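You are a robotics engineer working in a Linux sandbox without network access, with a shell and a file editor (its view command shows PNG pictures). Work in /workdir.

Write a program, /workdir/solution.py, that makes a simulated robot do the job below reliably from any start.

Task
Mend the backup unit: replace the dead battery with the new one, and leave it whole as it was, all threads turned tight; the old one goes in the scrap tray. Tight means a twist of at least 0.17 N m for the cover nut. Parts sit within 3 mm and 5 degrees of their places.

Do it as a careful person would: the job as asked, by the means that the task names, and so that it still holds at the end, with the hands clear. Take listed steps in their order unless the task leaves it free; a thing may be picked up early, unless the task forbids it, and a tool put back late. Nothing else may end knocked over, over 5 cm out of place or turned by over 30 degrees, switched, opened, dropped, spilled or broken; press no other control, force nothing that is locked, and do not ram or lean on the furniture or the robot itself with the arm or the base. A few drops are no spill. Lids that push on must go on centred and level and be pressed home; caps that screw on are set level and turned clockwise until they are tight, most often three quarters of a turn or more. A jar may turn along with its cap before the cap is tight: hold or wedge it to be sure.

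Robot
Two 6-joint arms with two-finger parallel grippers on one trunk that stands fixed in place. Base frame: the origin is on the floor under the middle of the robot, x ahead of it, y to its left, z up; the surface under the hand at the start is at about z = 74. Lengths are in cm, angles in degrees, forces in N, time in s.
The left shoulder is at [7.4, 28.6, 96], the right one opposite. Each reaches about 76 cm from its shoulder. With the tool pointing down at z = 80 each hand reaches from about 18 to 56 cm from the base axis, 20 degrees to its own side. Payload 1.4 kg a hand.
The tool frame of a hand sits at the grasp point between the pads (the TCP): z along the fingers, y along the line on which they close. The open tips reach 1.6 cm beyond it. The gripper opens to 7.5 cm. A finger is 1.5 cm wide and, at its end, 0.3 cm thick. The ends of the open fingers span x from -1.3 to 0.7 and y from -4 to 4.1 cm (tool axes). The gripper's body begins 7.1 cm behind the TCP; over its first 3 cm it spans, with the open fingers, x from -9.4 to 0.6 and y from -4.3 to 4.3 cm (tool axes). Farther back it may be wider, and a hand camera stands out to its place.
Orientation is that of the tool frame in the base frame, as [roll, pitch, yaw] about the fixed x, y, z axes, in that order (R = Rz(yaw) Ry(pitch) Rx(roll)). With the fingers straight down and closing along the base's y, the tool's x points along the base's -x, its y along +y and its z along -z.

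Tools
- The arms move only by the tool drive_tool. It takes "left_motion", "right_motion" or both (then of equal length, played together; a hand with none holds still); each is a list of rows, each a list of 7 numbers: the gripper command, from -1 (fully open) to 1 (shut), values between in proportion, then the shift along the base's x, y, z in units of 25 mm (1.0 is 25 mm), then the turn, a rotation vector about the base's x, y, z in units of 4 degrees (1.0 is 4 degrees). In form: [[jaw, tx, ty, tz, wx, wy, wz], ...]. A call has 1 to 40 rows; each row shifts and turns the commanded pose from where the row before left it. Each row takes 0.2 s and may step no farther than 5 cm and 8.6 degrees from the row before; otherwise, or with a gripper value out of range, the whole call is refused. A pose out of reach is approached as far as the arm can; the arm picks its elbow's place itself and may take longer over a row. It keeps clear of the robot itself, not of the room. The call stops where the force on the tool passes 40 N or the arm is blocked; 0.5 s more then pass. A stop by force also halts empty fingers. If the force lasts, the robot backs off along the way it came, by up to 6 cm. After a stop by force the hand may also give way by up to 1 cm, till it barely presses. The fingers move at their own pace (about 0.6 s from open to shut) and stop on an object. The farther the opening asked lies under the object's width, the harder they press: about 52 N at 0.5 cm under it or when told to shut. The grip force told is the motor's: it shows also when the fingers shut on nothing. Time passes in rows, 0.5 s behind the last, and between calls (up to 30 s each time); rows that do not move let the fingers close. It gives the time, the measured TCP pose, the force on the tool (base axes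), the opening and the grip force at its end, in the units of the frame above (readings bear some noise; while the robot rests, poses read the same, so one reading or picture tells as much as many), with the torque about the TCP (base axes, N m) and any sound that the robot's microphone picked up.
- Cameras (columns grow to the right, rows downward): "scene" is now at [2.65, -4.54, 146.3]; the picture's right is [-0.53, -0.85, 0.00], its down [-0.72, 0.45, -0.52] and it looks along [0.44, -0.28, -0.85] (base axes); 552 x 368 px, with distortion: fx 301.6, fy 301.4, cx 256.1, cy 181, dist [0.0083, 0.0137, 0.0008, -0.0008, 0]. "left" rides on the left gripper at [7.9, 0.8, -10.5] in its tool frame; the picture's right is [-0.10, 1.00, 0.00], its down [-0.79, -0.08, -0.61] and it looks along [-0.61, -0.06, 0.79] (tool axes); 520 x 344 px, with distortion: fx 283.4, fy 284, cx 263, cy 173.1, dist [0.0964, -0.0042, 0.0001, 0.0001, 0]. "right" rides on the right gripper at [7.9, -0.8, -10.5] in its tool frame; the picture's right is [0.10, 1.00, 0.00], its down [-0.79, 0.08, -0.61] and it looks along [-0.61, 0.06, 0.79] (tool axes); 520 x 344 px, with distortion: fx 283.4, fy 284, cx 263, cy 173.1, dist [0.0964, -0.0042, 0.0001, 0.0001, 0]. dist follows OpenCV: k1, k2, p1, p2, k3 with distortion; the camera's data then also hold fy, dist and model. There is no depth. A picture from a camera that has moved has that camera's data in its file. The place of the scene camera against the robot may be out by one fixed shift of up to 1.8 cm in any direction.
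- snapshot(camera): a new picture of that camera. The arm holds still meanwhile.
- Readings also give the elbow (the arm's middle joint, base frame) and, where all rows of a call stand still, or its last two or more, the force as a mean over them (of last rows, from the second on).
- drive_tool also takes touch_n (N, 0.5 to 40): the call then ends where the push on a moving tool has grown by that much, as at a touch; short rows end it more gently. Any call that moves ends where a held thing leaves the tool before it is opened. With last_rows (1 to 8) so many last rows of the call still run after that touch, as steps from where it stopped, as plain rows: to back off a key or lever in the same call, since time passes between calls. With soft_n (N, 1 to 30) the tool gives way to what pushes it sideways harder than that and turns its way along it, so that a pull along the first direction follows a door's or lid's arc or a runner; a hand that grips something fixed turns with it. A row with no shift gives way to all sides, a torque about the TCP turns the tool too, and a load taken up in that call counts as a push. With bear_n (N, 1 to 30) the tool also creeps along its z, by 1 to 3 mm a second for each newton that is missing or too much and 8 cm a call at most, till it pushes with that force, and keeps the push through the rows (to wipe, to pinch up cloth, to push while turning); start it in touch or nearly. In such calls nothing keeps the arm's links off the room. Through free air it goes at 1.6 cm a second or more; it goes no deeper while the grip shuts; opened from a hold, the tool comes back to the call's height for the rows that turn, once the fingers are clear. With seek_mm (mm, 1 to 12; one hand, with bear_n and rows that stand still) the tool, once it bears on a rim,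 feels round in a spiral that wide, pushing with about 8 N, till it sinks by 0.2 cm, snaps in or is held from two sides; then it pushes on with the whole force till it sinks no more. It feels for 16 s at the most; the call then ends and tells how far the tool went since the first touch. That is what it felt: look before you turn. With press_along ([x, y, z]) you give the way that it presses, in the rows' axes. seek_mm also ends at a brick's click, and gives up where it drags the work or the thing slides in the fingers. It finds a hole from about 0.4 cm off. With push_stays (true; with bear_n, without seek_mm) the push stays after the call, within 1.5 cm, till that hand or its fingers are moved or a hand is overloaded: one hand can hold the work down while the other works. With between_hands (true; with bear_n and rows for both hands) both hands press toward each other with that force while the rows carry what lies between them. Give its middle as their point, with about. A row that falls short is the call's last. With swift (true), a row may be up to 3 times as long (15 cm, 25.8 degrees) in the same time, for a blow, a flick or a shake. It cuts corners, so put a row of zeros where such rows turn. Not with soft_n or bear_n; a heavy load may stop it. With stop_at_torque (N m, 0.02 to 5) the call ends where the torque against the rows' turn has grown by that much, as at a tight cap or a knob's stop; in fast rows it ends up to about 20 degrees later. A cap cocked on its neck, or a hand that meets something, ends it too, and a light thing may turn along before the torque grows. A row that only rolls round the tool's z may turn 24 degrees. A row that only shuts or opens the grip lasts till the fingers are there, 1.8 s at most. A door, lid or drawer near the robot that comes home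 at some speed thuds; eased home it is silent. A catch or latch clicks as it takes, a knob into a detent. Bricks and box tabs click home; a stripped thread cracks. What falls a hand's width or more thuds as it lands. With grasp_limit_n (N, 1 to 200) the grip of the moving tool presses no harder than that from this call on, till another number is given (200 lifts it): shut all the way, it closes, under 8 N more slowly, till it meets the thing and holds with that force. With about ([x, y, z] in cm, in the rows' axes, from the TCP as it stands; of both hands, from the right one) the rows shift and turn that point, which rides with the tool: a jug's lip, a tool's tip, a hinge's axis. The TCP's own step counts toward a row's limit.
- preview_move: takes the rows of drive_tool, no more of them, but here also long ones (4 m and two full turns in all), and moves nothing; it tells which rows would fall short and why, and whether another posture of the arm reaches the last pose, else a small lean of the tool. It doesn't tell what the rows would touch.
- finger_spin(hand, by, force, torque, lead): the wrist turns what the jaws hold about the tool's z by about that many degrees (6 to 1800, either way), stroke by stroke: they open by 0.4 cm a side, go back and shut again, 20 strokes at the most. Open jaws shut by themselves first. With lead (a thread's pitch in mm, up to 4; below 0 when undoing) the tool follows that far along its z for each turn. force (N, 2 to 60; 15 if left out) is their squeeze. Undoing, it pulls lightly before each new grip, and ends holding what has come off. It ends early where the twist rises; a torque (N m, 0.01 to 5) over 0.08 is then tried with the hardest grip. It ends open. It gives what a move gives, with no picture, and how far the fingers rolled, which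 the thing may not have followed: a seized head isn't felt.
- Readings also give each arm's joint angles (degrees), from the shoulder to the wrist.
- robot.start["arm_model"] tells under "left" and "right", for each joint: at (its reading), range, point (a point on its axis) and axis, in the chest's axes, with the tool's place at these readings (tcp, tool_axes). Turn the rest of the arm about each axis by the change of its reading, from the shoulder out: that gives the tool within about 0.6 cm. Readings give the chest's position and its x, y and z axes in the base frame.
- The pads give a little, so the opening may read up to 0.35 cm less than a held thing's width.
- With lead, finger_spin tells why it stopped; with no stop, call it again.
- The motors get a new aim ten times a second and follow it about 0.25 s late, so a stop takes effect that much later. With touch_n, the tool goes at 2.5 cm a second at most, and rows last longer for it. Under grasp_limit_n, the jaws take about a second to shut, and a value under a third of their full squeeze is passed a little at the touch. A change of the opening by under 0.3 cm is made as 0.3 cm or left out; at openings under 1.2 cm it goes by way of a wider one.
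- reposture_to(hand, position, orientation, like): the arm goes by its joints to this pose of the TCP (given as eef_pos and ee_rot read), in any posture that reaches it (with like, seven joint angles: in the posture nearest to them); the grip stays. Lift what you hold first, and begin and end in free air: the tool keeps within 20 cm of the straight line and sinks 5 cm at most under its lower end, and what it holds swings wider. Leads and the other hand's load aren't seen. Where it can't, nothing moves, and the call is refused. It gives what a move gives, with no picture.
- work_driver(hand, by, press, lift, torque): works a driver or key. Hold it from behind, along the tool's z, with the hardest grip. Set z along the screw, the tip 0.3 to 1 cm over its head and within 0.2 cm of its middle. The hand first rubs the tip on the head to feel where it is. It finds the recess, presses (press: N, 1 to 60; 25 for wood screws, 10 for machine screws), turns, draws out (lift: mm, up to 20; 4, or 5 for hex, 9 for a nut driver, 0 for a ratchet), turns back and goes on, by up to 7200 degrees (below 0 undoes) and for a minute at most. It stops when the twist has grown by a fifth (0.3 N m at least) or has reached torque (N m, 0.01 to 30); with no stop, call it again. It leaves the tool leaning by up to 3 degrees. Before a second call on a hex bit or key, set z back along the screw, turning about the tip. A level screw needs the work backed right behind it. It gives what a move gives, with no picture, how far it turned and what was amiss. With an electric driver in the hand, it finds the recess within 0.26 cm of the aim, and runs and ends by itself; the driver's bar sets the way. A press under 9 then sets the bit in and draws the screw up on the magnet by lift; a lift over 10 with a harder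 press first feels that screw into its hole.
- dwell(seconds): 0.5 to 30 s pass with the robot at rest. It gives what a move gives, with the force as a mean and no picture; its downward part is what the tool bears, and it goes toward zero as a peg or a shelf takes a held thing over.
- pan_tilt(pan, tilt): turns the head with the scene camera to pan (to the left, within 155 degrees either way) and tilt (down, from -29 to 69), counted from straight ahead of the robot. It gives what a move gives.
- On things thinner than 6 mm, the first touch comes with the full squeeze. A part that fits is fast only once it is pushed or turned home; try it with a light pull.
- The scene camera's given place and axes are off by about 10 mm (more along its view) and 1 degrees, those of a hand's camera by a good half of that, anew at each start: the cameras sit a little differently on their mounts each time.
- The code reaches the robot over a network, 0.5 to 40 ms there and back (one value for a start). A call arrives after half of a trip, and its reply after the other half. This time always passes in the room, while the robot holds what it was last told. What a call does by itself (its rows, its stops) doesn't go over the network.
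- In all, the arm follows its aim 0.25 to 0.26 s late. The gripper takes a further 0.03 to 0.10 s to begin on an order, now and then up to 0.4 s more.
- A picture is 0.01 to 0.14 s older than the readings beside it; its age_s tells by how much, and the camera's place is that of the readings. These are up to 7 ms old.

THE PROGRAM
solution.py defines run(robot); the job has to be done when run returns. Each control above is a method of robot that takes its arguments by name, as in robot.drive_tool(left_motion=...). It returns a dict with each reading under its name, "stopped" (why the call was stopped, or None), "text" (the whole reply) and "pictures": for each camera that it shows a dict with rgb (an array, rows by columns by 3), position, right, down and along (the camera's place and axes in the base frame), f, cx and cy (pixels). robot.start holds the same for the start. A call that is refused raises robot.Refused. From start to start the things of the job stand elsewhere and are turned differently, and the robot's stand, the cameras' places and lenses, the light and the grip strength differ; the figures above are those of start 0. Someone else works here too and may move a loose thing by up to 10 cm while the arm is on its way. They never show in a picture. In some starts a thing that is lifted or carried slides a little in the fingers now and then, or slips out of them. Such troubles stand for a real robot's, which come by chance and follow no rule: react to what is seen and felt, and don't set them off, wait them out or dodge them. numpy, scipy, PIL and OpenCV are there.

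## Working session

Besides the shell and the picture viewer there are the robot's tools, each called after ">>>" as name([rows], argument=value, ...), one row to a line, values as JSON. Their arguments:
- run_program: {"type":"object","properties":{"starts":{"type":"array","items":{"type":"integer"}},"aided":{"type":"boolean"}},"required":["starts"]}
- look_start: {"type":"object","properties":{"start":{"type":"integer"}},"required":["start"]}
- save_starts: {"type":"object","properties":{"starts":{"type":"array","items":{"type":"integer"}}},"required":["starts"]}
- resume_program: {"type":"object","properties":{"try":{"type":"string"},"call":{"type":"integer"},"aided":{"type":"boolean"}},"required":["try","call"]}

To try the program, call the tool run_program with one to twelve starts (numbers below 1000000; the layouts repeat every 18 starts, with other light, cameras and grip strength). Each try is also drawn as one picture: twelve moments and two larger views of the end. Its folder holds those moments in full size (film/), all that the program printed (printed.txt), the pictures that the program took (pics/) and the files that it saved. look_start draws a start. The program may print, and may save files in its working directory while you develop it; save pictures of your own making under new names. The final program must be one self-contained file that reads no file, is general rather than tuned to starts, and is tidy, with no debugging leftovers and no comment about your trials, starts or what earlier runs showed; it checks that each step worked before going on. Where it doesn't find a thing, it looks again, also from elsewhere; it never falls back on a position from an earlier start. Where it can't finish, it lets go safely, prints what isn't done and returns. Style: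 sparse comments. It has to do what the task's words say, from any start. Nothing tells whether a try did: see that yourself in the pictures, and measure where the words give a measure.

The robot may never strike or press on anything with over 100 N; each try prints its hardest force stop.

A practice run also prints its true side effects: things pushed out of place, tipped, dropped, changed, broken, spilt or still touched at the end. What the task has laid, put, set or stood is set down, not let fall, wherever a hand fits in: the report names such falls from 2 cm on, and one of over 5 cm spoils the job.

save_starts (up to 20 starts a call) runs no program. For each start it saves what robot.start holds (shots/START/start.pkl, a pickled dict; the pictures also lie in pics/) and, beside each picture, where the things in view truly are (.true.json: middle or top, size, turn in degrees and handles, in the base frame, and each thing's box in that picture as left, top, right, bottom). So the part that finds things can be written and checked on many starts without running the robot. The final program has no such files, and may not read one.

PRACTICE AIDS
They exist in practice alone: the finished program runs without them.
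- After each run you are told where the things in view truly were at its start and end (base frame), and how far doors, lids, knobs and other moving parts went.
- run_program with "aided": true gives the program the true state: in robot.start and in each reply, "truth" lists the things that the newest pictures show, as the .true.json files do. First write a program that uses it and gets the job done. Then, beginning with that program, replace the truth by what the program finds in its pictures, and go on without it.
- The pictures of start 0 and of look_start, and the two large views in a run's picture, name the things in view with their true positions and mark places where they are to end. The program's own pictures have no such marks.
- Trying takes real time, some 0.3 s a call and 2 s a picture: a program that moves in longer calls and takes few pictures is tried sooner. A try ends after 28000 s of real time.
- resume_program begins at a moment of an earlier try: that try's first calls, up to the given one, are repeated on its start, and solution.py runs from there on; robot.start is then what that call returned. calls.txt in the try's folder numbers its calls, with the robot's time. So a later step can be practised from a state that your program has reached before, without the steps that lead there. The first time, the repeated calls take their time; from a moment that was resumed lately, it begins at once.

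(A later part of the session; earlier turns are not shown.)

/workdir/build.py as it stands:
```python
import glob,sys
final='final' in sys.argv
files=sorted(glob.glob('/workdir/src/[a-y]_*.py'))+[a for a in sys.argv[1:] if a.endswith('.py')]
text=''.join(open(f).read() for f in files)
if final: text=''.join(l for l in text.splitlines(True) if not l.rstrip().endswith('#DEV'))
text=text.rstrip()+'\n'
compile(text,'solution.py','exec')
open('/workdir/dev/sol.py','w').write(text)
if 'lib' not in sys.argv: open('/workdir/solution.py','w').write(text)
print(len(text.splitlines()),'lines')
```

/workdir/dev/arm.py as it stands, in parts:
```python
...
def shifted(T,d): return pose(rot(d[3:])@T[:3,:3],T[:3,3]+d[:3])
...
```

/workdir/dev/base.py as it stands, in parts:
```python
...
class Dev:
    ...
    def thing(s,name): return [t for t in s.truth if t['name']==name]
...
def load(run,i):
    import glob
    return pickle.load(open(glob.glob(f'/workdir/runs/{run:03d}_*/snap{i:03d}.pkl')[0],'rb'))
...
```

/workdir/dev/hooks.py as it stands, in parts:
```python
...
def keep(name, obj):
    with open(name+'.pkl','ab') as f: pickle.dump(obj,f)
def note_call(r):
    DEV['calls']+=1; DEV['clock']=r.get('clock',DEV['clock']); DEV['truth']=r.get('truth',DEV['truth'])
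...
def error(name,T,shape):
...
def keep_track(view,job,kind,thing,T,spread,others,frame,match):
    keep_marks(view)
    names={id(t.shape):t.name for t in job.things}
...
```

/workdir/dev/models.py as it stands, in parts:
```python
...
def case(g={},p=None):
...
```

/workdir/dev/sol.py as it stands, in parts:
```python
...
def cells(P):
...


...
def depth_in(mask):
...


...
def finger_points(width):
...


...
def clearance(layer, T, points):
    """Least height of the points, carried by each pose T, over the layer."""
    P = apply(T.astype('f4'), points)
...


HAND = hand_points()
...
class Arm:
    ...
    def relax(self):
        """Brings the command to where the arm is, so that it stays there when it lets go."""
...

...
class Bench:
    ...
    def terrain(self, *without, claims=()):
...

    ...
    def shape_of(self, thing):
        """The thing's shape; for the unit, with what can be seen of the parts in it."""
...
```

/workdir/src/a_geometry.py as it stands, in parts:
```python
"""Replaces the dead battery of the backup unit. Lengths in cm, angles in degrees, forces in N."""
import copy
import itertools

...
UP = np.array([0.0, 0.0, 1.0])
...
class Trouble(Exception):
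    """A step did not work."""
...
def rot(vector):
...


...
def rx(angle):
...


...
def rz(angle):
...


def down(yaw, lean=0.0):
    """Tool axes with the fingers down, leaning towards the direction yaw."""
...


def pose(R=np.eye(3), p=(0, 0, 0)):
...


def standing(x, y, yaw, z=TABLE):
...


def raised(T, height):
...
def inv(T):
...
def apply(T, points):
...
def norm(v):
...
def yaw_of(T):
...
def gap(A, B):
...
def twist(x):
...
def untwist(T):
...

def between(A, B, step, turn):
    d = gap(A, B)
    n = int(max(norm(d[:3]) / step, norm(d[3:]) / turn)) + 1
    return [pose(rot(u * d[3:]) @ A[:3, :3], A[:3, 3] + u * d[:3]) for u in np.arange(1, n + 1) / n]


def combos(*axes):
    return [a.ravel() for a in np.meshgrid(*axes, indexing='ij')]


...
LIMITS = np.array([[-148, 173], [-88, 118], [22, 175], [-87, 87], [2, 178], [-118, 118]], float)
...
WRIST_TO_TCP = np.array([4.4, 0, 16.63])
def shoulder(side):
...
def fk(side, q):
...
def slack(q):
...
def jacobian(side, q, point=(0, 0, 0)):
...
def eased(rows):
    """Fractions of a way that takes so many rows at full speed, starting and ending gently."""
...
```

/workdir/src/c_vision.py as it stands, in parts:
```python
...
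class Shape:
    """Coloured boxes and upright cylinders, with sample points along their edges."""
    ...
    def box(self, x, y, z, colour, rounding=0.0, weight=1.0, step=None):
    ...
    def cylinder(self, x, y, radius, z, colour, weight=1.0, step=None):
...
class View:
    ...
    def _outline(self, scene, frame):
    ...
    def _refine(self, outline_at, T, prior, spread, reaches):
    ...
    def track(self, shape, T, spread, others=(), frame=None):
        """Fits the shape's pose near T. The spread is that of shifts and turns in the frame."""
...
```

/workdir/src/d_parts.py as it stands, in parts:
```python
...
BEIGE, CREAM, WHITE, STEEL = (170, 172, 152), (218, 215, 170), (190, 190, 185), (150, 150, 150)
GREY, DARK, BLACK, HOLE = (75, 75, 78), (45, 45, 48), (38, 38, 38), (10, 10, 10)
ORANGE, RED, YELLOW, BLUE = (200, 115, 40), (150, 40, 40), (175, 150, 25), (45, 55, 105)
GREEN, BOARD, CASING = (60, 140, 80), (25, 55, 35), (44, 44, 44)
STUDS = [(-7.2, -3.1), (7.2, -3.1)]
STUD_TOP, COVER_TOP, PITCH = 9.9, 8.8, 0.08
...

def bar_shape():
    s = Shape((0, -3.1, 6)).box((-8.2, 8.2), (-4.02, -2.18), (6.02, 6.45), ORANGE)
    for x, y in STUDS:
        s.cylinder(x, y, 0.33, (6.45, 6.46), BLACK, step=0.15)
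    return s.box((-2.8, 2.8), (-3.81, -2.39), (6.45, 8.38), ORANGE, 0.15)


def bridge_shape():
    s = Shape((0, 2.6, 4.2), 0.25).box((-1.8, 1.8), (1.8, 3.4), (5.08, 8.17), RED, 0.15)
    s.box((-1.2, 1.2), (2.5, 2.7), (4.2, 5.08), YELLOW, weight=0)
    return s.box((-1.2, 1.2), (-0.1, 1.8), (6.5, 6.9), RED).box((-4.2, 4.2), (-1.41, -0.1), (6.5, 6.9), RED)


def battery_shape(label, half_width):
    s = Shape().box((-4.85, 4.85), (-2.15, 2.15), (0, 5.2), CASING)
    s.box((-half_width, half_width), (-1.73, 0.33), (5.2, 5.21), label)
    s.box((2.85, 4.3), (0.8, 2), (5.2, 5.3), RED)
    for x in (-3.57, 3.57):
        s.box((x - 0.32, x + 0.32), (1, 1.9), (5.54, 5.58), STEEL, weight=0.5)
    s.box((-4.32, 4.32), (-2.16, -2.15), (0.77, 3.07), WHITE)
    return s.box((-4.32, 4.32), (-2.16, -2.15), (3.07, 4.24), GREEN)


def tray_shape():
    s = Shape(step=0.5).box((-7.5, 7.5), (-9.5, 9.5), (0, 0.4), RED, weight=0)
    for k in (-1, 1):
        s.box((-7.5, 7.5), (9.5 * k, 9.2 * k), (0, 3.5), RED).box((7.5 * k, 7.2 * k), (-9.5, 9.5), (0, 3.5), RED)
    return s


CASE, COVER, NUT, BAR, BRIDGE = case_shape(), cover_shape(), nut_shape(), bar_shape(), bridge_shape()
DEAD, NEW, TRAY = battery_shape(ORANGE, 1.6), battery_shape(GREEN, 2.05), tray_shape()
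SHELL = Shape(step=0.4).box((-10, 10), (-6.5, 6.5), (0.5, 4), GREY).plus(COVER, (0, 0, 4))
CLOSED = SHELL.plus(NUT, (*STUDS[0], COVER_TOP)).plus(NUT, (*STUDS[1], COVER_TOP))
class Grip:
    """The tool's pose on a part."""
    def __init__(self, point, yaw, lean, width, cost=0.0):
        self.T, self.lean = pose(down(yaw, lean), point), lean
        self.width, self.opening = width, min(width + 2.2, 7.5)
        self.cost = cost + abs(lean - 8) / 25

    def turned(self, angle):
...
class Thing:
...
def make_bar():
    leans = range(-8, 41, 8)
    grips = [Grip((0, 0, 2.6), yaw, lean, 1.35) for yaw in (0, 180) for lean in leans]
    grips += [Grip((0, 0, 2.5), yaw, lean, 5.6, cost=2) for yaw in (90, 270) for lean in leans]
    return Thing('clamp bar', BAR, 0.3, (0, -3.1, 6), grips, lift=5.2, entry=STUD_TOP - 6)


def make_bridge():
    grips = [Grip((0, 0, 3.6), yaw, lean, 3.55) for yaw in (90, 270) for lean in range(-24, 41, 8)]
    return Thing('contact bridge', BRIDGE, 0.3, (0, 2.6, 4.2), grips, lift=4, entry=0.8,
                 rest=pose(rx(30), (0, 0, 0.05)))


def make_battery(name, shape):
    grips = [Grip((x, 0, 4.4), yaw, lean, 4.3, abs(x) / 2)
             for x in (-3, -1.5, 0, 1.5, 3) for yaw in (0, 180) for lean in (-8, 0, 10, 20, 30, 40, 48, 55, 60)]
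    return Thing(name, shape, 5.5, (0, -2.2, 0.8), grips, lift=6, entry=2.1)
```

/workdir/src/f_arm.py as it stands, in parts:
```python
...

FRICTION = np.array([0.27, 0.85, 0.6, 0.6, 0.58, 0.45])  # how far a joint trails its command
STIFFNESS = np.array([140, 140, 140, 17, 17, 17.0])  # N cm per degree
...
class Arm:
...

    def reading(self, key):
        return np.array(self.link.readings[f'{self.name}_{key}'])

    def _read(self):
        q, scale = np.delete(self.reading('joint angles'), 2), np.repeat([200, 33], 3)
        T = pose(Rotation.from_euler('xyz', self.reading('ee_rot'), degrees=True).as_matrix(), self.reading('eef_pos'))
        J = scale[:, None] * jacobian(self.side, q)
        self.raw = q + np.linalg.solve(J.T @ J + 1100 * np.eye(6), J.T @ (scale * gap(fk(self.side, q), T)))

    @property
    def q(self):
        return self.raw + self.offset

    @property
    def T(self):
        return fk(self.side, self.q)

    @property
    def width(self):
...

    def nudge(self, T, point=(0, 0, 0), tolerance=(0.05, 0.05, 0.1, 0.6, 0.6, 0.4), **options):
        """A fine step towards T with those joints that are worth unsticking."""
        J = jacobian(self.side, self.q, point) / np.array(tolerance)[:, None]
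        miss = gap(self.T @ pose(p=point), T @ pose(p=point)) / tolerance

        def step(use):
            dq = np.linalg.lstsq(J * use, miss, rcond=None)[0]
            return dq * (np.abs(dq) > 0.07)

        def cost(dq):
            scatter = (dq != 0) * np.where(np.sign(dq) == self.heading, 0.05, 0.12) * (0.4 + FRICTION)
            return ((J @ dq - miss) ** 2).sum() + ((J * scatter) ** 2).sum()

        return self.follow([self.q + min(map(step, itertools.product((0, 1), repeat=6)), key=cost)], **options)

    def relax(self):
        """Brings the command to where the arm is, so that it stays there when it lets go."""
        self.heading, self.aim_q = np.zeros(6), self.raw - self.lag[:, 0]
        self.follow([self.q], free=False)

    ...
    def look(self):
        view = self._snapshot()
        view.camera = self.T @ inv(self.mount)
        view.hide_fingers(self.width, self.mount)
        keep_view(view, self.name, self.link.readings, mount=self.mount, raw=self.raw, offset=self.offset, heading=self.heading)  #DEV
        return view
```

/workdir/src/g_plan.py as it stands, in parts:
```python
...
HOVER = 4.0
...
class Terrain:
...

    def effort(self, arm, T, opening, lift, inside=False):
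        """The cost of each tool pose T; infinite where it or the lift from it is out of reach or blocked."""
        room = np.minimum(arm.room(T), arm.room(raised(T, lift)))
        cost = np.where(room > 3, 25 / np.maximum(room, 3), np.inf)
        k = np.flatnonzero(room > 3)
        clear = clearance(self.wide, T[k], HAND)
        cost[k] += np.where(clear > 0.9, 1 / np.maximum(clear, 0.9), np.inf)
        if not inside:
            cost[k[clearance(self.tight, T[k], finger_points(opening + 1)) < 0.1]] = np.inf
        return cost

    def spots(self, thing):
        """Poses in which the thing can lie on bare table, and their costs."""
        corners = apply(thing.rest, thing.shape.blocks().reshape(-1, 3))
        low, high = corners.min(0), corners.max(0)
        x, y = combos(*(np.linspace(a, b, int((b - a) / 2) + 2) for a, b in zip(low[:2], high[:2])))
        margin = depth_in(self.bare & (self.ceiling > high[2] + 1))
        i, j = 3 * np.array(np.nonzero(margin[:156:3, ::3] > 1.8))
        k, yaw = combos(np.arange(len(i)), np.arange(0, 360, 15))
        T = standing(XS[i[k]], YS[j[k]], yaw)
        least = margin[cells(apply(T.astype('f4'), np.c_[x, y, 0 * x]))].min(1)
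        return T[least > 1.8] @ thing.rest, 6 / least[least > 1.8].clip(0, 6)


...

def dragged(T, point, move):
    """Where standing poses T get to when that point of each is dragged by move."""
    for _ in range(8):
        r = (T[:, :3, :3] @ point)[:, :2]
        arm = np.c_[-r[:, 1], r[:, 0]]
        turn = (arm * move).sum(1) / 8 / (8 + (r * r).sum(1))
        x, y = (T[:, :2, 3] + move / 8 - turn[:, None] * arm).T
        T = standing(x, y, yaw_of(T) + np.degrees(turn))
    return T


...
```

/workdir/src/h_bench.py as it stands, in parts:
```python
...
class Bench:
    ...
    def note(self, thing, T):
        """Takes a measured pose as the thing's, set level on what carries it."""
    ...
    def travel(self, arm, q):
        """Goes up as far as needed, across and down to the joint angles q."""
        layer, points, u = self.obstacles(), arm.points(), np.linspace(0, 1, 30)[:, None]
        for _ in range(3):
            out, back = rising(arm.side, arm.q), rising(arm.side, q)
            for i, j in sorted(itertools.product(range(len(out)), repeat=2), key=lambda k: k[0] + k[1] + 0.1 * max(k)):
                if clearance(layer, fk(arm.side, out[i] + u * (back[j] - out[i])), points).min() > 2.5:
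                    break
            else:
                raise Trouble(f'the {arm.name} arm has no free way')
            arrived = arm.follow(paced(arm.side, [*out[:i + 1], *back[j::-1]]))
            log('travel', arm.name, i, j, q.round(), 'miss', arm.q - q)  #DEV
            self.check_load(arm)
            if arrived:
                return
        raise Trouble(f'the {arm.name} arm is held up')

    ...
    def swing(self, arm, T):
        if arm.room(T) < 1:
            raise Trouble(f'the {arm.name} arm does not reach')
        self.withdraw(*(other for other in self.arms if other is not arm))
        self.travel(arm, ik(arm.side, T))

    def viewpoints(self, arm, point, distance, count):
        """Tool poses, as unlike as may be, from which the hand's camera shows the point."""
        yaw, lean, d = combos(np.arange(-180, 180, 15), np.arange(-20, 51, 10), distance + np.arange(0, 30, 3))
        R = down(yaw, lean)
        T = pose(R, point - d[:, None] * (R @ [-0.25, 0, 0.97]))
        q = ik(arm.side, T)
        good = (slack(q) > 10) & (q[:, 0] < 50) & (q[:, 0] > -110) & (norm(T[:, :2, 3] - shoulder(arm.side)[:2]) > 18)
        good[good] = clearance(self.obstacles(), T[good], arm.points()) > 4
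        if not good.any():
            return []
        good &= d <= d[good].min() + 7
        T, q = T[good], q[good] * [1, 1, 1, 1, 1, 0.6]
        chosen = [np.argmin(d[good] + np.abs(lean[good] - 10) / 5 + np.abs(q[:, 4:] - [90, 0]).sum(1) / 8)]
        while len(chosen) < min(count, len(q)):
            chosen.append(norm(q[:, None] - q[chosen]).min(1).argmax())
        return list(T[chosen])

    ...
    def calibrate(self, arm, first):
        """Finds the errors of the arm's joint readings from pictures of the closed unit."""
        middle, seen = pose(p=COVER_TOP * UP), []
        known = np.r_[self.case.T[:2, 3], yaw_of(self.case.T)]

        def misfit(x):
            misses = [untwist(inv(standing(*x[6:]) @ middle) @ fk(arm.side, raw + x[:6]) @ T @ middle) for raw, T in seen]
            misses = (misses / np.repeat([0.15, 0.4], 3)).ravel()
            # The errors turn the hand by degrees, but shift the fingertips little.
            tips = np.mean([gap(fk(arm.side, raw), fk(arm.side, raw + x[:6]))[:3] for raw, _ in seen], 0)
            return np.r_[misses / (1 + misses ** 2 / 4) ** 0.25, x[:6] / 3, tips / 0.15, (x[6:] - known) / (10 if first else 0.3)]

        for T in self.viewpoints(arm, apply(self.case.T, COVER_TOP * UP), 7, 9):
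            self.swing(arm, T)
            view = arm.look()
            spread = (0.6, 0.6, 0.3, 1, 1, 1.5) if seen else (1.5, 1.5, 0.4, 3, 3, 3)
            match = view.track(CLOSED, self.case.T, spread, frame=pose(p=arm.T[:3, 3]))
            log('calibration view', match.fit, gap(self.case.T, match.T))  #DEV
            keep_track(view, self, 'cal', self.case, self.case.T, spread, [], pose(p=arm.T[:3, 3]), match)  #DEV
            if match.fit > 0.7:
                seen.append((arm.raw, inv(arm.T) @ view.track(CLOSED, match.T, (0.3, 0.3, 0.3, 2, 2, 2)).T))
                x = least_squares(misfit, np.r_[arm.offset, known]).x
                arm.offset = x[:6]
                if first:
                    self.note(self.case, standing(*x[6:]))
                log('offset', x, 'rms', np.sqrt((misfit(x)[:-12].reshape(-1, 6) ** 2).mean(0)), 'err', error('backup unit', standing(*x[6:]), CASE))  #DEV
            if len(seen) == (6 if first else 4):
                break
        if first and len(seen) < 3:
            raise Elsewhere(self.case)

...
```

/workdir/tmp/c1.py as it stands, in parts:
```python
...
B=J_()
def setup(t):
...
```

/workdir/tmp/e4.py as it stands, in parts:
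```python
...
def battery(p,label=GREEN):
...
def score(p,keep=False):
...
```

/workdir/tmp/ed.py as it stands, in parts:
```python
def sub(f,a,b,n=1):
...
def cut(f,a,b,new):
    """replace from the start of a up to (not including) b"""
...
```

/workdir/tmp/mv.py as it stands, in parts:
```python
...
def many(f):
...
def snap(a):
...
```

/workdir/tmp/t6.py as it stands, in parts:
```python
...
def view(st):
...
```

```bash
cd /workdir/tmp && cat > e6.py <<'E'
import sys
exec(open('e4.py').read().split('for step in')[0])
name={'bridge':'contact bridge','bar':'clamp bar'}[key]; th=B.by[name]; W=[]
for r,st in((26,4),(26,10),(26,12)):
    for t in many(f'/workdir/runs/{r:03d}_start{st}/tracks.pkl'):
        if t['thing']=='backup unit' and t['kind']=='see' and t['fit']>.6 and name in t['inside'] and 'cover' not in t['inside']:
            v=snap(f"{r}:{st}:{t['n']}"); sh,oth=setup(t); U=t['out']
            th.inside=False; rest=B.shape_of(B.case)
            U=v.track(rest,U,(.2,.2,.2,1,1,1),oth+[(th.shape,U@th.seat)]).T
            W.append((v,U,oth+[(rest,U)]))
print(len(W))
def anchored(p):
    sh=make(p); o=[]
    for v,U,oth in W:
        tc=inv(v.camera); T=tc@U@th.seat; ot=[(s,tc@X) for s,X in oth]
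        m=v._refine(lambda X:v._outline([(sh,X)]+ot,X),T,T,np.array([.01,.01,.003,.03,.03,.03]),(3,2))
        if m.count>10: o.append((m.sure@np.exp(-(m.r/1.)**2)*m.fit/max(m.sure@(np.abs(m.r)<1),1e-6),m.count))
    o=np.array(o); return o[:,0]@o[:,1]/o[:,1].sum()
for step in(.1,.06,.04,.02):
    score(p,True); f=lambda p:anchored(p)+.5*score(p); best=f(p); print(anchored(p))
    for k in p:
        for d in(step,-step):
            n=0
            while n<3 and (k not in('rd','rb') or p[k]+d>=0):
                q={**p,k:round(p[k]+d,3)}; s=f(q)
                if s<=best+1e-4: break
                p,best,n=q,s,n+1
            if n: break
    print(p,flush=True)
score(p,True);print(anchored(p))
E
export OMP_NUM_THREADS=1; (timeout 570 python e6.py bar > e4a.txt 2>&1 &) ; timeout 560 python e6.py bridge; cat e4a.txt
```

```text
13
[0.6  0.71] [0.87 0.82 0.7  0.74 0.88 0.81 0.83 0.77 0.76 0.48 0.54 0.59 0.46 0.72 0.72 0.82 0.77 0.63 0.54]
0.42076155488385913
{'w': 1.76, 'y0': 1.8, 'y1': 3.5, 'H': 8.05, 'z0': 5.0, 'a': 1.2, 'c0': -1.4, 'c1': -0.05, 'a0': 6.65, 'a1': 6.9, 'b0': 6.55, 'rb': 0.16}
[0.65 0.75] [0.89 0.85 0.82 0.89 0.89 0.86 0.89 0.7  0.84 0.38 0.59 0.6  0.38 0.84 0.86 0.87 0.74 0.59 0.71]
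0.5121699316847523
{'w': 1.76, 'y0': 1.86, 'y1': 3.56, 'H': 8.05, 'z0': 5.06, 'a': 1.2, 'c0': -1.4, 'c1': -0.05, 'a0': 6.65, 'a1': 6.96, 'b0': 6.61, 'rb': 0.1}
[0.64 0.73] [0.87 0.85 0.82 0.78 0.87 0.83 0.87 0.72 0.82 0.48 0.56 0.6  0.47 0.82 0.84 0.8  0.67 0.61 0.67]
0.5720045981045916
{'w': 1.8, 'y0': 1.86, 'y1': 3.56, 'H': 8.09, 'z0': 5.1, 'a': 1.2, 'c0': -1.4, 'c1': -0.05, 'a0': 6.65, 'a1': 6.96, 'b0': 6.61, 'rb': 0.1}
[0.68 0.77] [0.88 0.84 0.87 0.87 0.9  0.85 0.89 0.8  0.88 0.48 0.61 0.62 0.46 0.85 0.88 0.88 0.79 0.59 0.71]
0.5925792846450195
{'w': 1.82, 'y0': 1.84, 'y1': 3.52, 'H': 8.11, 'z0': 5.1, 'a': 1.2, 'c0': -1.38, 'c1': -0.05, 'a0': 6.67, 'a1': 6.96, 'b0': 6.61, 'rb': 0.08}
[0.68 0.77] [0.88 0.85 0.88 0.91 0.89 0.84 0.89 0.83 0.88 0.48 0.58 0.62 0.48 0.87 0.88 0.88 0.75 0.58 0.69]
0.6293477713120886
4
[0.77 0.83] [0.73 0.81 0.93 0.93 0.89 0.65 0.72 0.91 0.86 0.87 0.82 0.91 0.85 0.82 0.9  0.87 0.87 0.75 0.79 0.68]
0.5829824823729745
{'w': 0.9, 't': 6.53, 'rb': 0.03, 'r': 0.33, 'hx': 2.9, 'hy': 0.7, 'H': 8.38, 'rd': 0.35}
[0.81 0.87] [0.66 0.56 0.97 0.97 0.59 0.79 0.81 0.95 0.94 0.95 0.9  0.93 0.93 0.95 0.96 0.94 0.97 0.79 0.87 0.89]
0.6302080110192346
{'w': 0.9, 't': 6.47, 'rb': 0.03, 'r': 0.33, 'hx': 2.9, 'hy': 0.7, 'H': 8.38, 'rd': 0.35}
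[0.84 0.89] [0.65 0.78 0.97 0.97 0.73 0.88 0.8  0.97 0.96 0.96 0.89 0.93 0.93 0.95 0.96 0.93 0.97 0.8  0.86 0.91]
0.6469700434869314
{'w': 0.9, 't': 6.47, 'rb': 0.03, 'r': 0.33, 'hx': 2.9, 'hy': 0.7, 'H': 8.38, 'rd': 0.35}
[0.83 0.89] [0.65 0.66 0.97 0.96 0.7  0.9  0.79 0.97 0.96 0.96 0.89 0.93 0.93 0.95 0.96 0.93 0.97 0.82 0.86 0.93]
0.6469700434869314
{'w': 0.88, 't': 6.47, 'rb': 0.01, 'r': 0.35, 'hx': 2.92, 'hy': 0.7, 'H': 8.38, 'rd': 0.35}
[0.84 0.9 ] [0.7  0.83 0.98 0.97 0.93 0.89 0.83 0.96 0.96 0.96 0.9  0.93 0.92 0.97 0.97 0.94 0.95 0.86 0.88 0.76]
0.6639086231415825
```

```bash
cd /workdir && cp -r src tmp/src_026 && cat tmp/ed.py && cat > tmp/p1.py <<'E'
from ed import *
D='/workdir/src/d_parts.py'
cut(D,'def bar_shape():','def tray_shape():','''def bar_shape():
    s = Shape((0, -3.1, 6)).box((-8.2, 8.2), (-3.99, -2.21), (6, 6.47), ORANGE)
    for x, y in STUDS:
        s.cylinder(x, y, 0.34, (6.47, 6.48), BLACK, step=0.15)
    return s.box((-2.9, 2.9), (-3.8, -2.4), (6.47, 8.38), ORANGE, 0.35)


def bridge_shape():
    s = Shape((0, 2.6, 4.2), 0.25).box((-1.8, 1.8), (1.83, 3.47), (5.08, 8.13), RED, 0.28)
    s.box((-1.2, 1.2), (2.5, 2.7), (4.2, 5.08), YELLOW, weight=0)
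    return s.box((-1.2, 1.2), (-0.07, 1.83), (6.6, 6.93), RED).box((-4.2, 4.2), (-1.38, -0.07), (6.58, 6.93), RED, 0.06)


def battery_shape(label):
    s = Shape().box((-4.85, 4.85), (-2.15, 2.15), (0, 5.2), CASING)
    s.box((-2, 2), (-1.7, 0.3), (5.2, 5.21), label).box((2.85, 4.25), (0.8, 1.9), (5.2, 5.34), RED)
    for k in (-1, 1):
        s.box((3.25 * k, 3.87 * k), (1, 1.84), (5.22, 5.6), STEEL, weight=0.5)
    s.box((-4.28, 4.28), (-2.16, -2.15), (0.77, 3), WHITE)
    return s.box((-4.28, 4.28), (-2.16, -2.15), (3, 4.18), GREEN)


''')
sub(D,"battery_shape(ORANGE, 1.6), battery_shape(GREEN, 2.05)","battery_shape(ORANGE), battery_shape(GREEN)")
sub(D,"rest=pose(rx(30), (0, 0, 0.05))","rest=pose(rx(32), (0, 0, 0.05))")
E
cd tmp && python p1.py && grep -n "def tray_shape" -A3 ../src/d_parts.py; grep -h "see contact bridge" ../runs/026_*/log.txt
```

```text
def sub(f,a,b,n=1):
    f='/workdir/src/'+f if not f.startswith('/') else f
    s=open(f).read(); assert s.count(a)>=1,(f,a); assert n!=1 or s.count(a)==1,('many',f,a); open(f,'w').write(s.replace(a,b))
def cut(f,a,b,new):
    """replace from the start of a up to (not including) b"""
    f='/workdir/src/'+f
    s=open(f).read(); assert s.count(a)==1,(f,a,s.count(a)); i=s.index(a); j=s.index(b,i+len(a)) if b else len(s); open(f,'w').write(s[:i]+new+s[j:])
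252 455 see contact bridge 0.40 fit 0.50 111 like 0.76 [ 0.1  -0.12  0.1   0.17  0.13 -0.64] err [-0.43  0.06  0.06 -0.74]
252 455 see contact bridge 1.50 fit 0.53 111 like 0.77 [ 0.12 -0.1   0.09  0.19  0.   -0.81] err [-0.42  0.08  0.04 -0.91]
318 546 see contact bridge 0.40 fit 0.55 117 like 0.77 [-0.02  0.17 -0.05  0.11  0.02  0.12] err [-0.43  0.25 -0.09 -0.8 ]
318 546 see contact bridge 1.50 fit 0.53 117 like 0.76 [-0.04  0.08  0.03  0.25 -0.07  0.06] err [-0.46  0.16 -0.02 -0.86]
311 536 see contact bridge 0.40 fit 0.53 115 like 0.75 [-0.01  0.05  0.85 -0.4   0.01  1.13] err [ 1.84 -0.27  0.82  0.32]
311 536 see contact bridge 1.50 fit 0.65 115 like 0.76 [-0.09  0.07  0.94  0.15 -0.39  1.79] err [ 1.76 -0.28  0.89  0.98]
250 466 see contact bridge 0.40 fit 0.83 107 like 0.59 [-0.1   0.11  0.53 -0.23 -0.09  0.93] err [ 0.12 -0.53  0.49  0.89]
297 524 see contact bridge 0.40 fit 0.79 150 like 0.63 [-0.07 -0.07  0.36 -0.11 -0.06  0.28] err [ 0.05 -0.61  0.32  1.17]Traceback (most recent call last):
  File "/workdir/tmp/p1.py", line 3, in <module>
    cut(D,'def bar_shape():','def tray_shape():','''def bar_shape():
    ~~~^^^^^^^^^^^^^^^^^^^^^^^^^^^^^^^^^^^^^^^^^^^^^^^^^^^^^^^^^^^^^
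        s = Shape((0, -3.1, 6)).box((-8.2, 8.2), (-3.99, -2.21), (6, 6.47), ORANGE)
        ^^^^^^^^^^^^^^^^^^^^^^^^^^^^^^^^^^^^^^^^^^^^^^^^^^^^^^^^^^^^^^^^^^^^^^^^^^^
    ...<19 lines>...
    
    
    ''')
    ^^^^
  File "/workdir/tmp/ed.py", line 7, in cut
    s=open(f).read(); assert s.count(a)==1,(f,a,s.count(a)); i=s.index(a); j=s.index(b,i+len(a)) if b else len(s); open(f,'w').write(s[:i]+new+s[j:])
      ~~~~^^^
FileNotFoundError: [Errno 2] No such file or directory: '/workdir/src//workdir/src/d_parts.py'
```

```bash
cd /workdir/tmp && sed -i "s#D='/workdir/src/d_parts.py'#D='d_parts.py'#" p1.py && python p1.py && cat > p2.py <<'E'
from ed import *
G='a_geometry.py'
sub(G,"import copy\n","import contextlib\nimport copy\n")
cut(G,"def between(A, B, step, turn):","def combos(",'''def shifted(T, d):
    """The pose that lies the gap d from T."""
    return pose(rot(d[..., 3:]) @ T[:3, :3], T[:3, 3] + d[..., :3])


def between(A, B, step, turn):
    d = gap(A, B)
    n = int(max(norm(d[:3]) / step, norm(d[3:]) / turn)) + 1
    return shifted(A, np.arange(1, n + 1)[:, None] / n * d)


''')
A='f_arm.py'
cut(A,"FRICTION = ","    def reading(self, key):",'''FRICTION = np.array([0.23, 0.88, 0.58, 0.5, 0.45, 0.32])  # how far a motor trails its command
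PLAY = np.array([0.16, 0.07, 0.03, 0.07, 0.08, 0.08])  # how far a link trails its motor
STIFFNESS = np.repeat([146, 18], 3)  # N cm per degree
ROW_UNITS = np.repeat([2.5, 4], 3)


class Link:
    """The robot and its latest readings."""

    def __init__(self, robot):
        self.robot, self.readings = robot, dict(robot.start)
        note_call(robot.start); DEV['calls'] = 0  #DEV

    def call(self, name, **arguments):
        try:
            reply = getattr(self.robot, name)(**arguments)
        except self.robot.Refused as refusal:
            raise Trouble(f'{name} was refused ({refusal})') from refusal
        self.readings.update(reply)
        note_call(reply)  #DEV
        return reply


class Arm:
    """A soft arm. Joint angles and poses are calibrated ones; commands allow for friction and load."""

    def __init__(self, link, name):
        self.link, self.name, self.side = link, name, 1 if name == 'left' else -1
        self.offset, self.play, self.base = np.zeros(6), np.zeros(6), np.eye(4)
        self.mount, self.mount_fit, self.jaw = None, -1.0, -1.0
        self.load, self.hold, self.weight = None, None, 0.0
        self.lag = np.r_[np.zeros(6), FRICTION]  # the error of the commanded pose, and the joints' friction
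        self.doubt = np.diag(0.07 * self.lag) ** 2
        self._read()
        self._rebase()

    def _rebase(self):
        """Rows only tell changes to the robot's command; takes it to be the measured pose now."""
        self.aim, self.aim_q, self.heading = fk(self.side, self.raw), self.raw, np.zeros(6)
        self.lag[:6] = self.doubt[:6] = self.doubt[:, :6] = 0
        self.doubt[:6, :6] = np.diag(np.repeat([0.25, 0.4], 3)) ** 2

    def restart(self):
        self._rebase()
        self.link.call('reposture_to', hand=self.name, position=self.reading('eef_pos').tolist(),
                       orientation=self.reading('ee_rot').tolist(), like=self.reading('joint angles').tolist())
        self._read()

''')
cut(A,"    @property\n    def q(self):","    def nudge(",'''    def fk(self, q):
        return self.base @ fk(self.side, q)

    def ik(self, T):
        return ik(self.side, inv(self.base) @ T)

    def room(self, T):
        return slack(self.ik(T) - self.offset)

    @property
    def q(self):
        return self.raw + self.offset + self.play

    @property
    def T(self):
        return self.fk(self.q)

    @property
    def width(self):
        return float(self.reading('width'))

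    def _send(self, aims, **options):
        rows = []
        for T in aims:
            for U in between(self.aim, T, *((14, 25.5) if options.get('swift') else (4.9, 8.5))):
                row = (gap(self.aim, U) / ROW_UNITS).round(2)
                rows.append([self.jaw, *row.tolist()])
                self.aim = shifted(self.aim, row * ROW_UNITS)
        for i in range(0, len(rows), 40):
            reply = self.link.call('drive_tool', **{self.name + '_motion': rows[i:i + 40]}, **options)
            self._read()
            keep('moves3', dict(call=DEV['calls'], arm=self.name, raw=self.raw, aim=self.aim, aim_q=self.aim_q, heading=self.heading, weight=self.weight, mode=DEV.get('mode'), F=self.reading('contact_force'), M=self.reading('torque'), lag=self.lag.copy(), width=self.width, stopped=reply['stopped'], rows=len(rows) - i))  #DEV
            if reply['stopped']:
                log('STOPPED', reply['stopped'])  #DEV
                self._rebase()
                return False
        return True

    def _rubbing(self, q):
        """The way and the share in which each joint's friction acts; the shoulder's grows with the reach."""
        reach = norm((apply(fk(self.side, q), -WRIST_TO_TCP) - shoulder(self.side))[:2])
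        return self.heading * [1, 0.1 + reach / 44, 1, 1, 1, 1]

    def follow(self, path, free=True, push=0.0, opening=None, **options):
        """Goes through joint angles, pushing down with that force if met. Free moves teach the lag."""
        start = at = turned_at = self.q
        aims = []
        if opening is not None:
            self.jaw, aims = float(np.clip(1 - opening / 3.75, -1, 1)), [self.aim]
        for q in path:
            go = np.abs(q - at) > 0.06
            turned_at = np.where(go & (np.sign(q - at) != self.heading), at, turned_at)
            self.heading, at = np.where(go, np.sign(q - at), self.heading), np.where(go, q, at)
            self.aim_q = np.where(go, q - self.offset + self.heading * PLAY + self._rubbing(q) * self.lag[6:], self.aim_q)
            sag = (self.weight - push) * np.degrees(jacobian(self.side, q)[2]) / STIFFNESS
            aims.append(shifted(fk(self.side, np.clip(self.aim_q + sag, *LIMITS.T)), self.lag[:6]))
        DEV['mode'] = dict(free=free, push=push, n=len(path), options=options, start=start - self.offset, at=at - self.offset, turned_at=turned_at - self.offset)  #DEV
        arrived = self._send(aims, **options)
        self.play = np.clip(turned_at - self.raw - self.offset, -PLAY, PLAY)
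        if arrived and free and not push:
            miss = gap(self.T, self.fk(at))
            if norm(miss[:3]) > 3.5 or norm(miss[3:]) > 7:
                log('SHORT', self.q - at)  #DEV
                self.restart()
                return False
            self._learn((at != start) & ((self.q - turned_at) * self.heading > np.where(turned_at == start, 0.02, 2.5)))
        return arrived

    def _learn(self, moved):
        """A Kalman step on the lag, from the joints that have come to rest behind their command."""
        self.doubt += np.diag(np.r_[np.repeat([0.013, 0.06], 3), 0.01 * FRICTION]) ** 2
        if moved.any():
            spread, rubbing = np.linalg.pinv(jacobian(self.side, self.raw), 1e-3), self._rubbing(self.raw)
            H = np.c_[spread, np.diag(rubbing)][moved]
            miss = (self.aim_q - self.raw - rubbing * self.lag[6:])[moved]
            S = H @ self.doubt @ H.T + np.diag(0.12 * (0.3 + FRICTION[moved])) ** 2 + 0.003 * H[:, :3] @ H[:, :3].T
            K = self.doubt @ H.T @ np.linalg.inv(S * max(1, miss @ np.linalg.solve(S, miss) / 12))
            self.lag, self.doubt = self.lag + K @ miss, self.doubt - K @ H @ self.doubt
            self.aim_q = self.aim_q - spread @ K[:6] @ miss

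    def line(self, T, step=2.5, **options):
        end, d = self.ik(T), gap(self.T, T)
        if slack(end - self.offset) < -4:
            raise Trouble(f'the {self.name} arm does not reach')
        shares = eased(max(norm(d[:3]), np.abs(end - self.q).max() / 3) / step)
        return self.follow(self.ik(shifted(self.T, shares[:, None] * d)), **options)

''')
sub(A,"np.zeros(6), self.raw - self.lag[:, 0]","np.zeros(6), self.raw")
sub(A,"raw=self.raw, offset=self.offset, heading=self.heading)","raw=self.raw, offset=self.offset, heading=self.heading, play=self.play, base=self.base)")
H='h_bench.py'
sub(H,"clearance(layer, fk(arm.side, out[i]","clearance(layer, arm.fk(out[i]")
sub(H,"self.travel(arm, ik(arm.side, T))","self.travel(arm, arm.ik(T))")
sub(H,"q = ik(arm.side, T)\n","q = arm.ik(T) - arm.offset\n")
cut(H,"        middle, seen = pose(p=COVER_TOP","        for T in self.viewpoints(arm, apply(self.case.T",'''        middle, pivot, seen = pose(p=COVER_TOP * UP), pose(p=shoulder(arm.side)), []
        known = np.r_[self.case.T[:2, 3], yaw_of(self.case.T)]
        spread = [0.7, 0.7, 0.7, 4, 3, 3, 3, 3, 3, 0.6, 0.6, 0.3, *[10 if first else 0.3] * 3]

        def base(x):
            return pivot @ twist(x[6:12]) @ inv(pivot)

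        def misfit(x):
            """x holds the errors of the joints, of the shoulder's pose and of the unit's place."""
            q, units = map(np.array, zip(*seen))
            hands = base(x) @ fk(arm.side, q + x[:6])
            misses = [untwist(T) for T in inv(standing(*known + x[12:]) @ middle) @ hands @ units @ middle]
            misses = (misses / np.repeat([0.12, 0.3], 3)).ravel()
            # The errors turn the hand by degrees, but shift the fingertips little.
            tips = (hands - fk(arm.side, q))[:, :3, 3].mean(0)
            return np.r_[misses / (1 + misses ** 2 / 4) ** 0.25, tips / 0.3, x / spread]

''')
cut(H,"            spread = (0.6, 0.6, 0.3, 1, 1, 1.5) if seen","            if len(seen) == (6 if first",'''            doubt = (0.6, 0.6, 0.3, 1, 1, 1.5) if seen else (1.5, 1.5, 0.4, 3, 3, 3)
            match = view.track(CLOSED, self.case.T, doubt, frame=pose(p=arm.T[:3, 3]))
            log('calibration view', match.fit, gap(self.case.T, match.T))  #DEV
            keep_track(view, self, 'cal', self.case, self.case.T, doubt, [], pose(p=arm.T[:3, 3]), match)  #DEV
            if match.fit > 0.7:
                seen.append((arm.raw + arm.play, inv(arm.T) @ view.track(CLOSED, match.T, (0.3, 0.3, 0.3, 2, 2, 2)).T))
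                x = least_squares(misfit, np.zeros(15)).x
                arm.offset, arm.base = x[:6], base(x)
                if first:
                    self.note(self.case, standing(*known + x[12:]))
                log('offset', x, 'rms', np.sqrt((misfit(x)[:-18].reshape(-1, 6) ** 2).mean(0)), 'err', error('backup unit', standing(*known + x[12:]), CASE))  #DEV
''')
sub(H,"if len(seen) == (6 if first else 4):","if len(seen) == (7 if first else 5):")
E
python p2.py; grep -n "above\|landed\|rubbed" ../runs/026_start4/log.txt | head -50
```

```text
236:286 511 above new battery 0 (0, 0) [ 0.    0.    2.52  0.38 -0.63  0.34]
237:287 512 landed [ 0.04 -0.02  1.56 -0.11 -0.14  0.14] [-2.5 -1.3 -4.7]
259:312 539 above contact bridge 0 (0, 0) [-0.04 -0.03  1.18 -0.23  0.44 -0.06]
260:313 541 landed [ 0.06 -0.08  0.07 -0.1  -0.12  0.24] [-5.  -1.   2.7]
283:338 567 above clamp bar 0 (0, 0) [ 0.04 -0.02  4.33  0.01 -0.88 -0.  ]
284:339 568 landed [-0.14  0.05  3.09  0.13  0.48  0.2 ] [-1.   0.   2.1]
305:362 595 above cover 0 (0, 0) [-0.01 -0.01  1.6   0.43 -0.25  0.11]
306:363 596 landed [-0.23  0.02  0.63  0.19  0.42  0.02] [-0.1  0.2  0.3]
328:385 623 above left nut 0 (0, 0) [-0.03  0.01  1.27  0.26 -0.14  0.4 ]
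329:386 624 landed [-0.04  0.02  1.08  0.06  0.12 -0.04] [-1.3 -0.4  6.5]
330:387 628 rubbed [ 0.05  0.03  1.14  0.07 -0.21 -0.41] [2.8 0.8 2.9]
331:390 630 above left nut 1 (0, 0) [ 0.01 -0.02  1.38 -0.25  0.78  0.  ]
332:391 632 landed [ 0.25  0.11  1.11  0.08 -0.11 -0.01] [ 3.6 -0.4  8.4]
333:392 635 rubbed [ 0.27  0.04  1.16  0.27 -0.8  -0.52] [5.3 0.7 3.7]
334:394 636 above left nut 2 (0, 0) [ 0.05  0.01  1.49 -0.12  0.23  0.15]
335:395 638 landed [ 0.15 -0.01  1.09  0.12 -0.39  0.04] [3.4 0.5 9.8]
336:396 641 rubbed [ 0.18  0.02  1.13  0.09 -0.5  -0.38] [3.5 0.9 3.9]
340:400 644 above left nut 3 [0.1 0. ] [ 0.13 -0.02  1.44 -0.58  0.5  -0.24]
341:401 645 landed [ 0.18 -0.05  0.59  0.09 -0.7   0.16] [3.9 1.3 0.6]
373:471 786 above right nut 0 (0, 0) [-0.04 -0.02  1.5  -0.01  0.54 -0.15]
374:472 787 landed [ 0.12 -0.02  0.48 -0.08  0.05  0.3 ] [0.1 0.  3.2]
```

```bash
cd /workdir/tmp && cat > p3.py <<'E'
from ed import *
P='g_plan.py'
cut(P,"    def effort(self, arm, T, opening, lift, inside=False):","    def spots(",'''    def crowding(self, T, opening, inside=False):
        """The cost of the things near each tool pose T; infinite where it is blocked."""
        clear = clearance(self.wide, T, HAND)
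        if not inside:
            clear[clearance(self.tight, T, finger_points(opening + 1)) < 0.1] = 0
        return np.where(clear > 0.9, 1 / np.maximum(clear, 0.9), np.inf)

    def effort(self, arm, T, opening, lift, inside=False):
        """The cost of each tool pose T; infinite where it or the lift from it is out of reach or blocked."""
        room = np.minimum(arm.room(T), arm.room(raised(T, lift)))
        cost = np.where(room > 3, 25 / np.maximum(room, 3), np.inf)
        cost[room > 3] += self.crowding(T[room > 3], opening, inside)
        return cost

    def ease(self, arms, grips, places):
        """How well the best of the grips can be had on a thing at each of the places; it goes on below zero."""
        best = np.full(len(places), -200.0)
        for arm, grip in itertools.product(arms, grips):
            T = places @ grip.T
            room = np.minimum(arm.room(T), arm.room(raised(T, HOVER))).clip(None, 20) - 2 * grip.cost
            k = np.flatnonzero(room > best)
            k = k[self.crowding(T[k], grip.opening) < np.inf]
            best[k] = room[k]
        return best

    def margin(self, thing, places):
        """How far the thing keeps within the bare table at each of the places."""
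        return depth_in(self.bare)[cells(apply(places.astype('f4'), thing.points))].min(-1)

''')
cut(P,"def dragged(T, point, move):",None,'''def plan_slide(arm, terrain, battery, place):
    """Where to the tool best slides a battery that it pinches and that stands at that place."""
    length, way, turn = combos((2, 4, 7, 10, 13), np.arange(0, 360, 20), np.arange(-45, 46, 15))
    move, cost = length[:, None] * rz(way)[:, :, 0], length / 8 + np.abs(turn) / 30
    least = min(1.5, terrain.margin(battery, place))
    for share in (0.25, 0.5, 0.75, 1):
        T = pose(rz(share * turn) @ arm.T[:3, :3], arm.T[:3, 3] + share * move)
        places = T @ inv(arm.T) @ place
        cost += 99 * ((arm.room(T) < min(3, arm.room(arm.T))) | (terrain.margin(battery, places) < least))
        cost += terrain.crowding(T, 7.5).clip(0, 99) / 4
    cost += terrain.effort(arm, T, 7.5, HOVER) / 4
    if cost.min() > 20:
        raise Trouble(f'the {battery.name} cannot be drawn nearer')
    k = np.flatnonzero(cost <= 20)
    return T[k], places[k], cost[k]


def pushed(T, point, move):
    """Where a standing battery gets to when that point of it is pushed by move."""
    for _ in range(8):
        r = (T[:3, :3] @ point)[:2]
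        lever = np.array([-r[1], r[0]])
        turn = lever @ move[:2] / 8 / (25 + r @ r)
        T = standing(*T[:2, 3] + move[:2] / 8 - turn * lever, yaw_of(T) + np.degrees(turn))
    return T


def plan_push(arms, terrain, without, battery):
    """The push with the shut fingers that brings a battery best within reach; gives arm, start, end and outcome."""
    touches = [((x, -2.15 * k, 2.2), 90 * k) for x in (-3.7, 3.7) for k in (-1, 1)]
    touches += [((-4.85 * k, y, 2.2), 90 - 90 * k) for y in (-1.2, 0, 1.2) for k in (-1, 1)]
    turn, lean = combos(np.arange(-50, 51, 10), (44, 49, 54))
    found = []
    for (point, way), arm, length in itertools.product(touches, arms, (1.5, 2.5, 3.5, 5)):
        way, tip = way + yaw_of(battery.T), apply(battery.T, point)
        R, ahead = down(way + turn, lean), rz(way)[:, 0]
        start, end = (pose(R, tip + d * ahead - 1.6 * R[:, :, 2]) for d in (-2, length))
        cost = terrain.effort(arm, start, 0, HOVER) + without.effort(arm, end, 0, HOVER) + np.abs(turn) / 20
        after, i = pushed(battery.T, point, length * ahead), cost.argmin()
        if cost[i] < np.inf and without.margin(battery, after) > 0.7:
            found.append((cost[i] / 4 + length / 2, arm, start[i], end[i], after))
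    now, *then = without.ease(arms, battery.grips + PINCHES, np.array([battery.T] + [f[-1] for f in found]))
    found = [(f[0] - min(ease, 12), *f[1:]) for f, ease in zip(found, then) if ease > now + 1]
    if not found:
        raise Trouble(f'the {battery.name} is out of reach')
    return min(found, key=lambda f: f[0])[1:]


class Stroke:
    """How an arm works a nut: its grip, and the tool's yaws at either end of a stroke and where it has most room."""

    def __init__(self, arm, grip, low, high, best):
        self.arm, self.grip, self.low, self.high, self.best = arm, grip, low, high, best
        self.axis = None

    def at(self, yaw):
        return self.axis @ pose(rz(yaw)) @ self.grip.T

    def yaw(self):
        return self.low + (yaw_of(inv(self.at(self.low) @ inv(self.grip.T)) @ self.arm.T @ inv(self.grip.T)) + 60) % 360 - 60

    def turn(self, end, step, **options):
        """Turns the tool about the nut's axis to the yaw `end`."""
        start = self.yaw()
        yaws = start + (end - start) * eased(abs(end - start) / step)
        return self.arm.follow(self.arm.ik(self.at(yaws)), swift=True, **options)

    def let_go(self):
        self.arm.relax()
        self.arm.grip(self.grip.opening)


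def plan_stroke(ways, terrain, nut, seat):
    found, yaws = [], np.arange(-360, 360, 5)
    for arm, grip in ways:
        T = seat @ pose(rz(yaws)) @ grip.T
        room = np.minimum(arm.room(T), arm.room(raised(T, 2)))
        free = np.isfinite(terrain.effort(arm, T, grip.opening, nut.lift, True)) & (room > 7)
        for bend in (62, 52, 44, 36):
            good = free & (arm.ik(raised(T, 1))[:, 2] > bend)
            run = max((r[good[r]] for r in np.split(np.arange(len(yaws)), np.flatnonzero(~good))), key=len)
            if len(run) > 8:
                trim = max(0, len(run) - 43) // 2
                run = run[trim:len(run) - trim]
                low, high, best = yaws[[run[0], run[-1], run[3 + room[run[3:]].argmax()]]]
                cost = 600 / (high - low) + abs(grip.lean - 15) / 20 + (62 - bend) / 8
                found.append((cost, Stroke(arm, grip, low, high, best)))
    if not found:
        raise Trouble(f'no arm can turn the {nut.name}')
    return min(found, key=lambda f: f[0])[1]


''')
D='d_parts.py'
sub(D,"self.width, self.opening = width, min(width + 2.2, 7.5)","self.width, self.opening, self.askew = width, min(width + 2.2, 7.5), 0")
sub(D,"return Thing(name, shape, 5.5, (0, -2.2, 0.8), grips, lift=6, entry=2.1)\n",'''return Thing(name, shape, 5.5, (0, -2.2, 0.8), grips, lift=6, entry=2.1)


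def pinch(end, askew, lean):
    """A grip askew on one end of a battery, good enough to slide it along."""
    slant = np.radians(abs(askew))
    depth = 4.3 * np.sin(slant) + 1.6
    width = 4.3 * np.cos(slant) + depth * np.tan(slant)
    side = 1 if askew > 0 else -1
    point = [-4.85, 2.15 * side, 4.4] + rz(askew) @ [1.6 - 1.6 * np.sin(np.radians(lean)), -side * width / 2, 0]
    grip = Grip(point, askew, lean, width, abs(askew) / 15).turned(end)
    grip.opening, grip.askew = 7.5, askew
    return grip


PINCHES = [pinch(*p) for p in itertools.product((0, 180), (-34, -26, -14, 0, 14, 26, 34), (20, 35, 45, 53, 60))]
''')
sub(D,"Grip((0, 0, 2.6), yaw, lean, 1.35)","Grip((0, 0, 2.65), yaw, lean, 1.35)")
E
python p3.py && cd .. && python build.py lib && cd tmp && python - <<'E'
from mv import *
for a in (-34,0,14,34):
    g=pinch(0,a,53); 
    # battery corners in horizontal tool frame
    c=np.array([[-4.85,2.15,0],[-4.85,-2.15,0],[-1,2.15,0],[-1,-2.15,0]])
    print(a,g.width,g.T[:3,3],((c-g.T[:3,3])@rz(a))[:,:2].tolist())
E
```

```text
1840 lines
-34 6.2659508055146755 [-2.83  0.27  4.4 ] [[-2.726712668848543, 0.43188615922934115], [-0.32218318392433126, -3.1329754027573378], [0.46508198548836693, 2.5847788375917164], [2.8696114704125786, -0.9800827243949624]]
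0 4.3 [-4.53  0.    4.4 ] [[-0.32218318392433165, 2.15], [-0.32218318392433165, -2.15], [3.527816816075668, 2.15], [3.527816816075668, -2.15]]
14 4.83056341075365 [-3.95 -0.12  4.4 ] [[-0.3221831839243316, 2.415281705376825], [-1.3624473350029027, -1.7569899176099593], [3.4134553622382544, 1.4838824073181047], [2.373191211159683, -2.68838921566868]]
34 6.2659508055146755 [-2.83 -0.27  4.4 ] [[-0.32218318392433126, 3.1329754027573378], [-2.726712668848543, -0.43188615922934115], [2.8696114704125786, 0.9800827243949624], [0.46508198548836693, -2.5847788375917164]]
```

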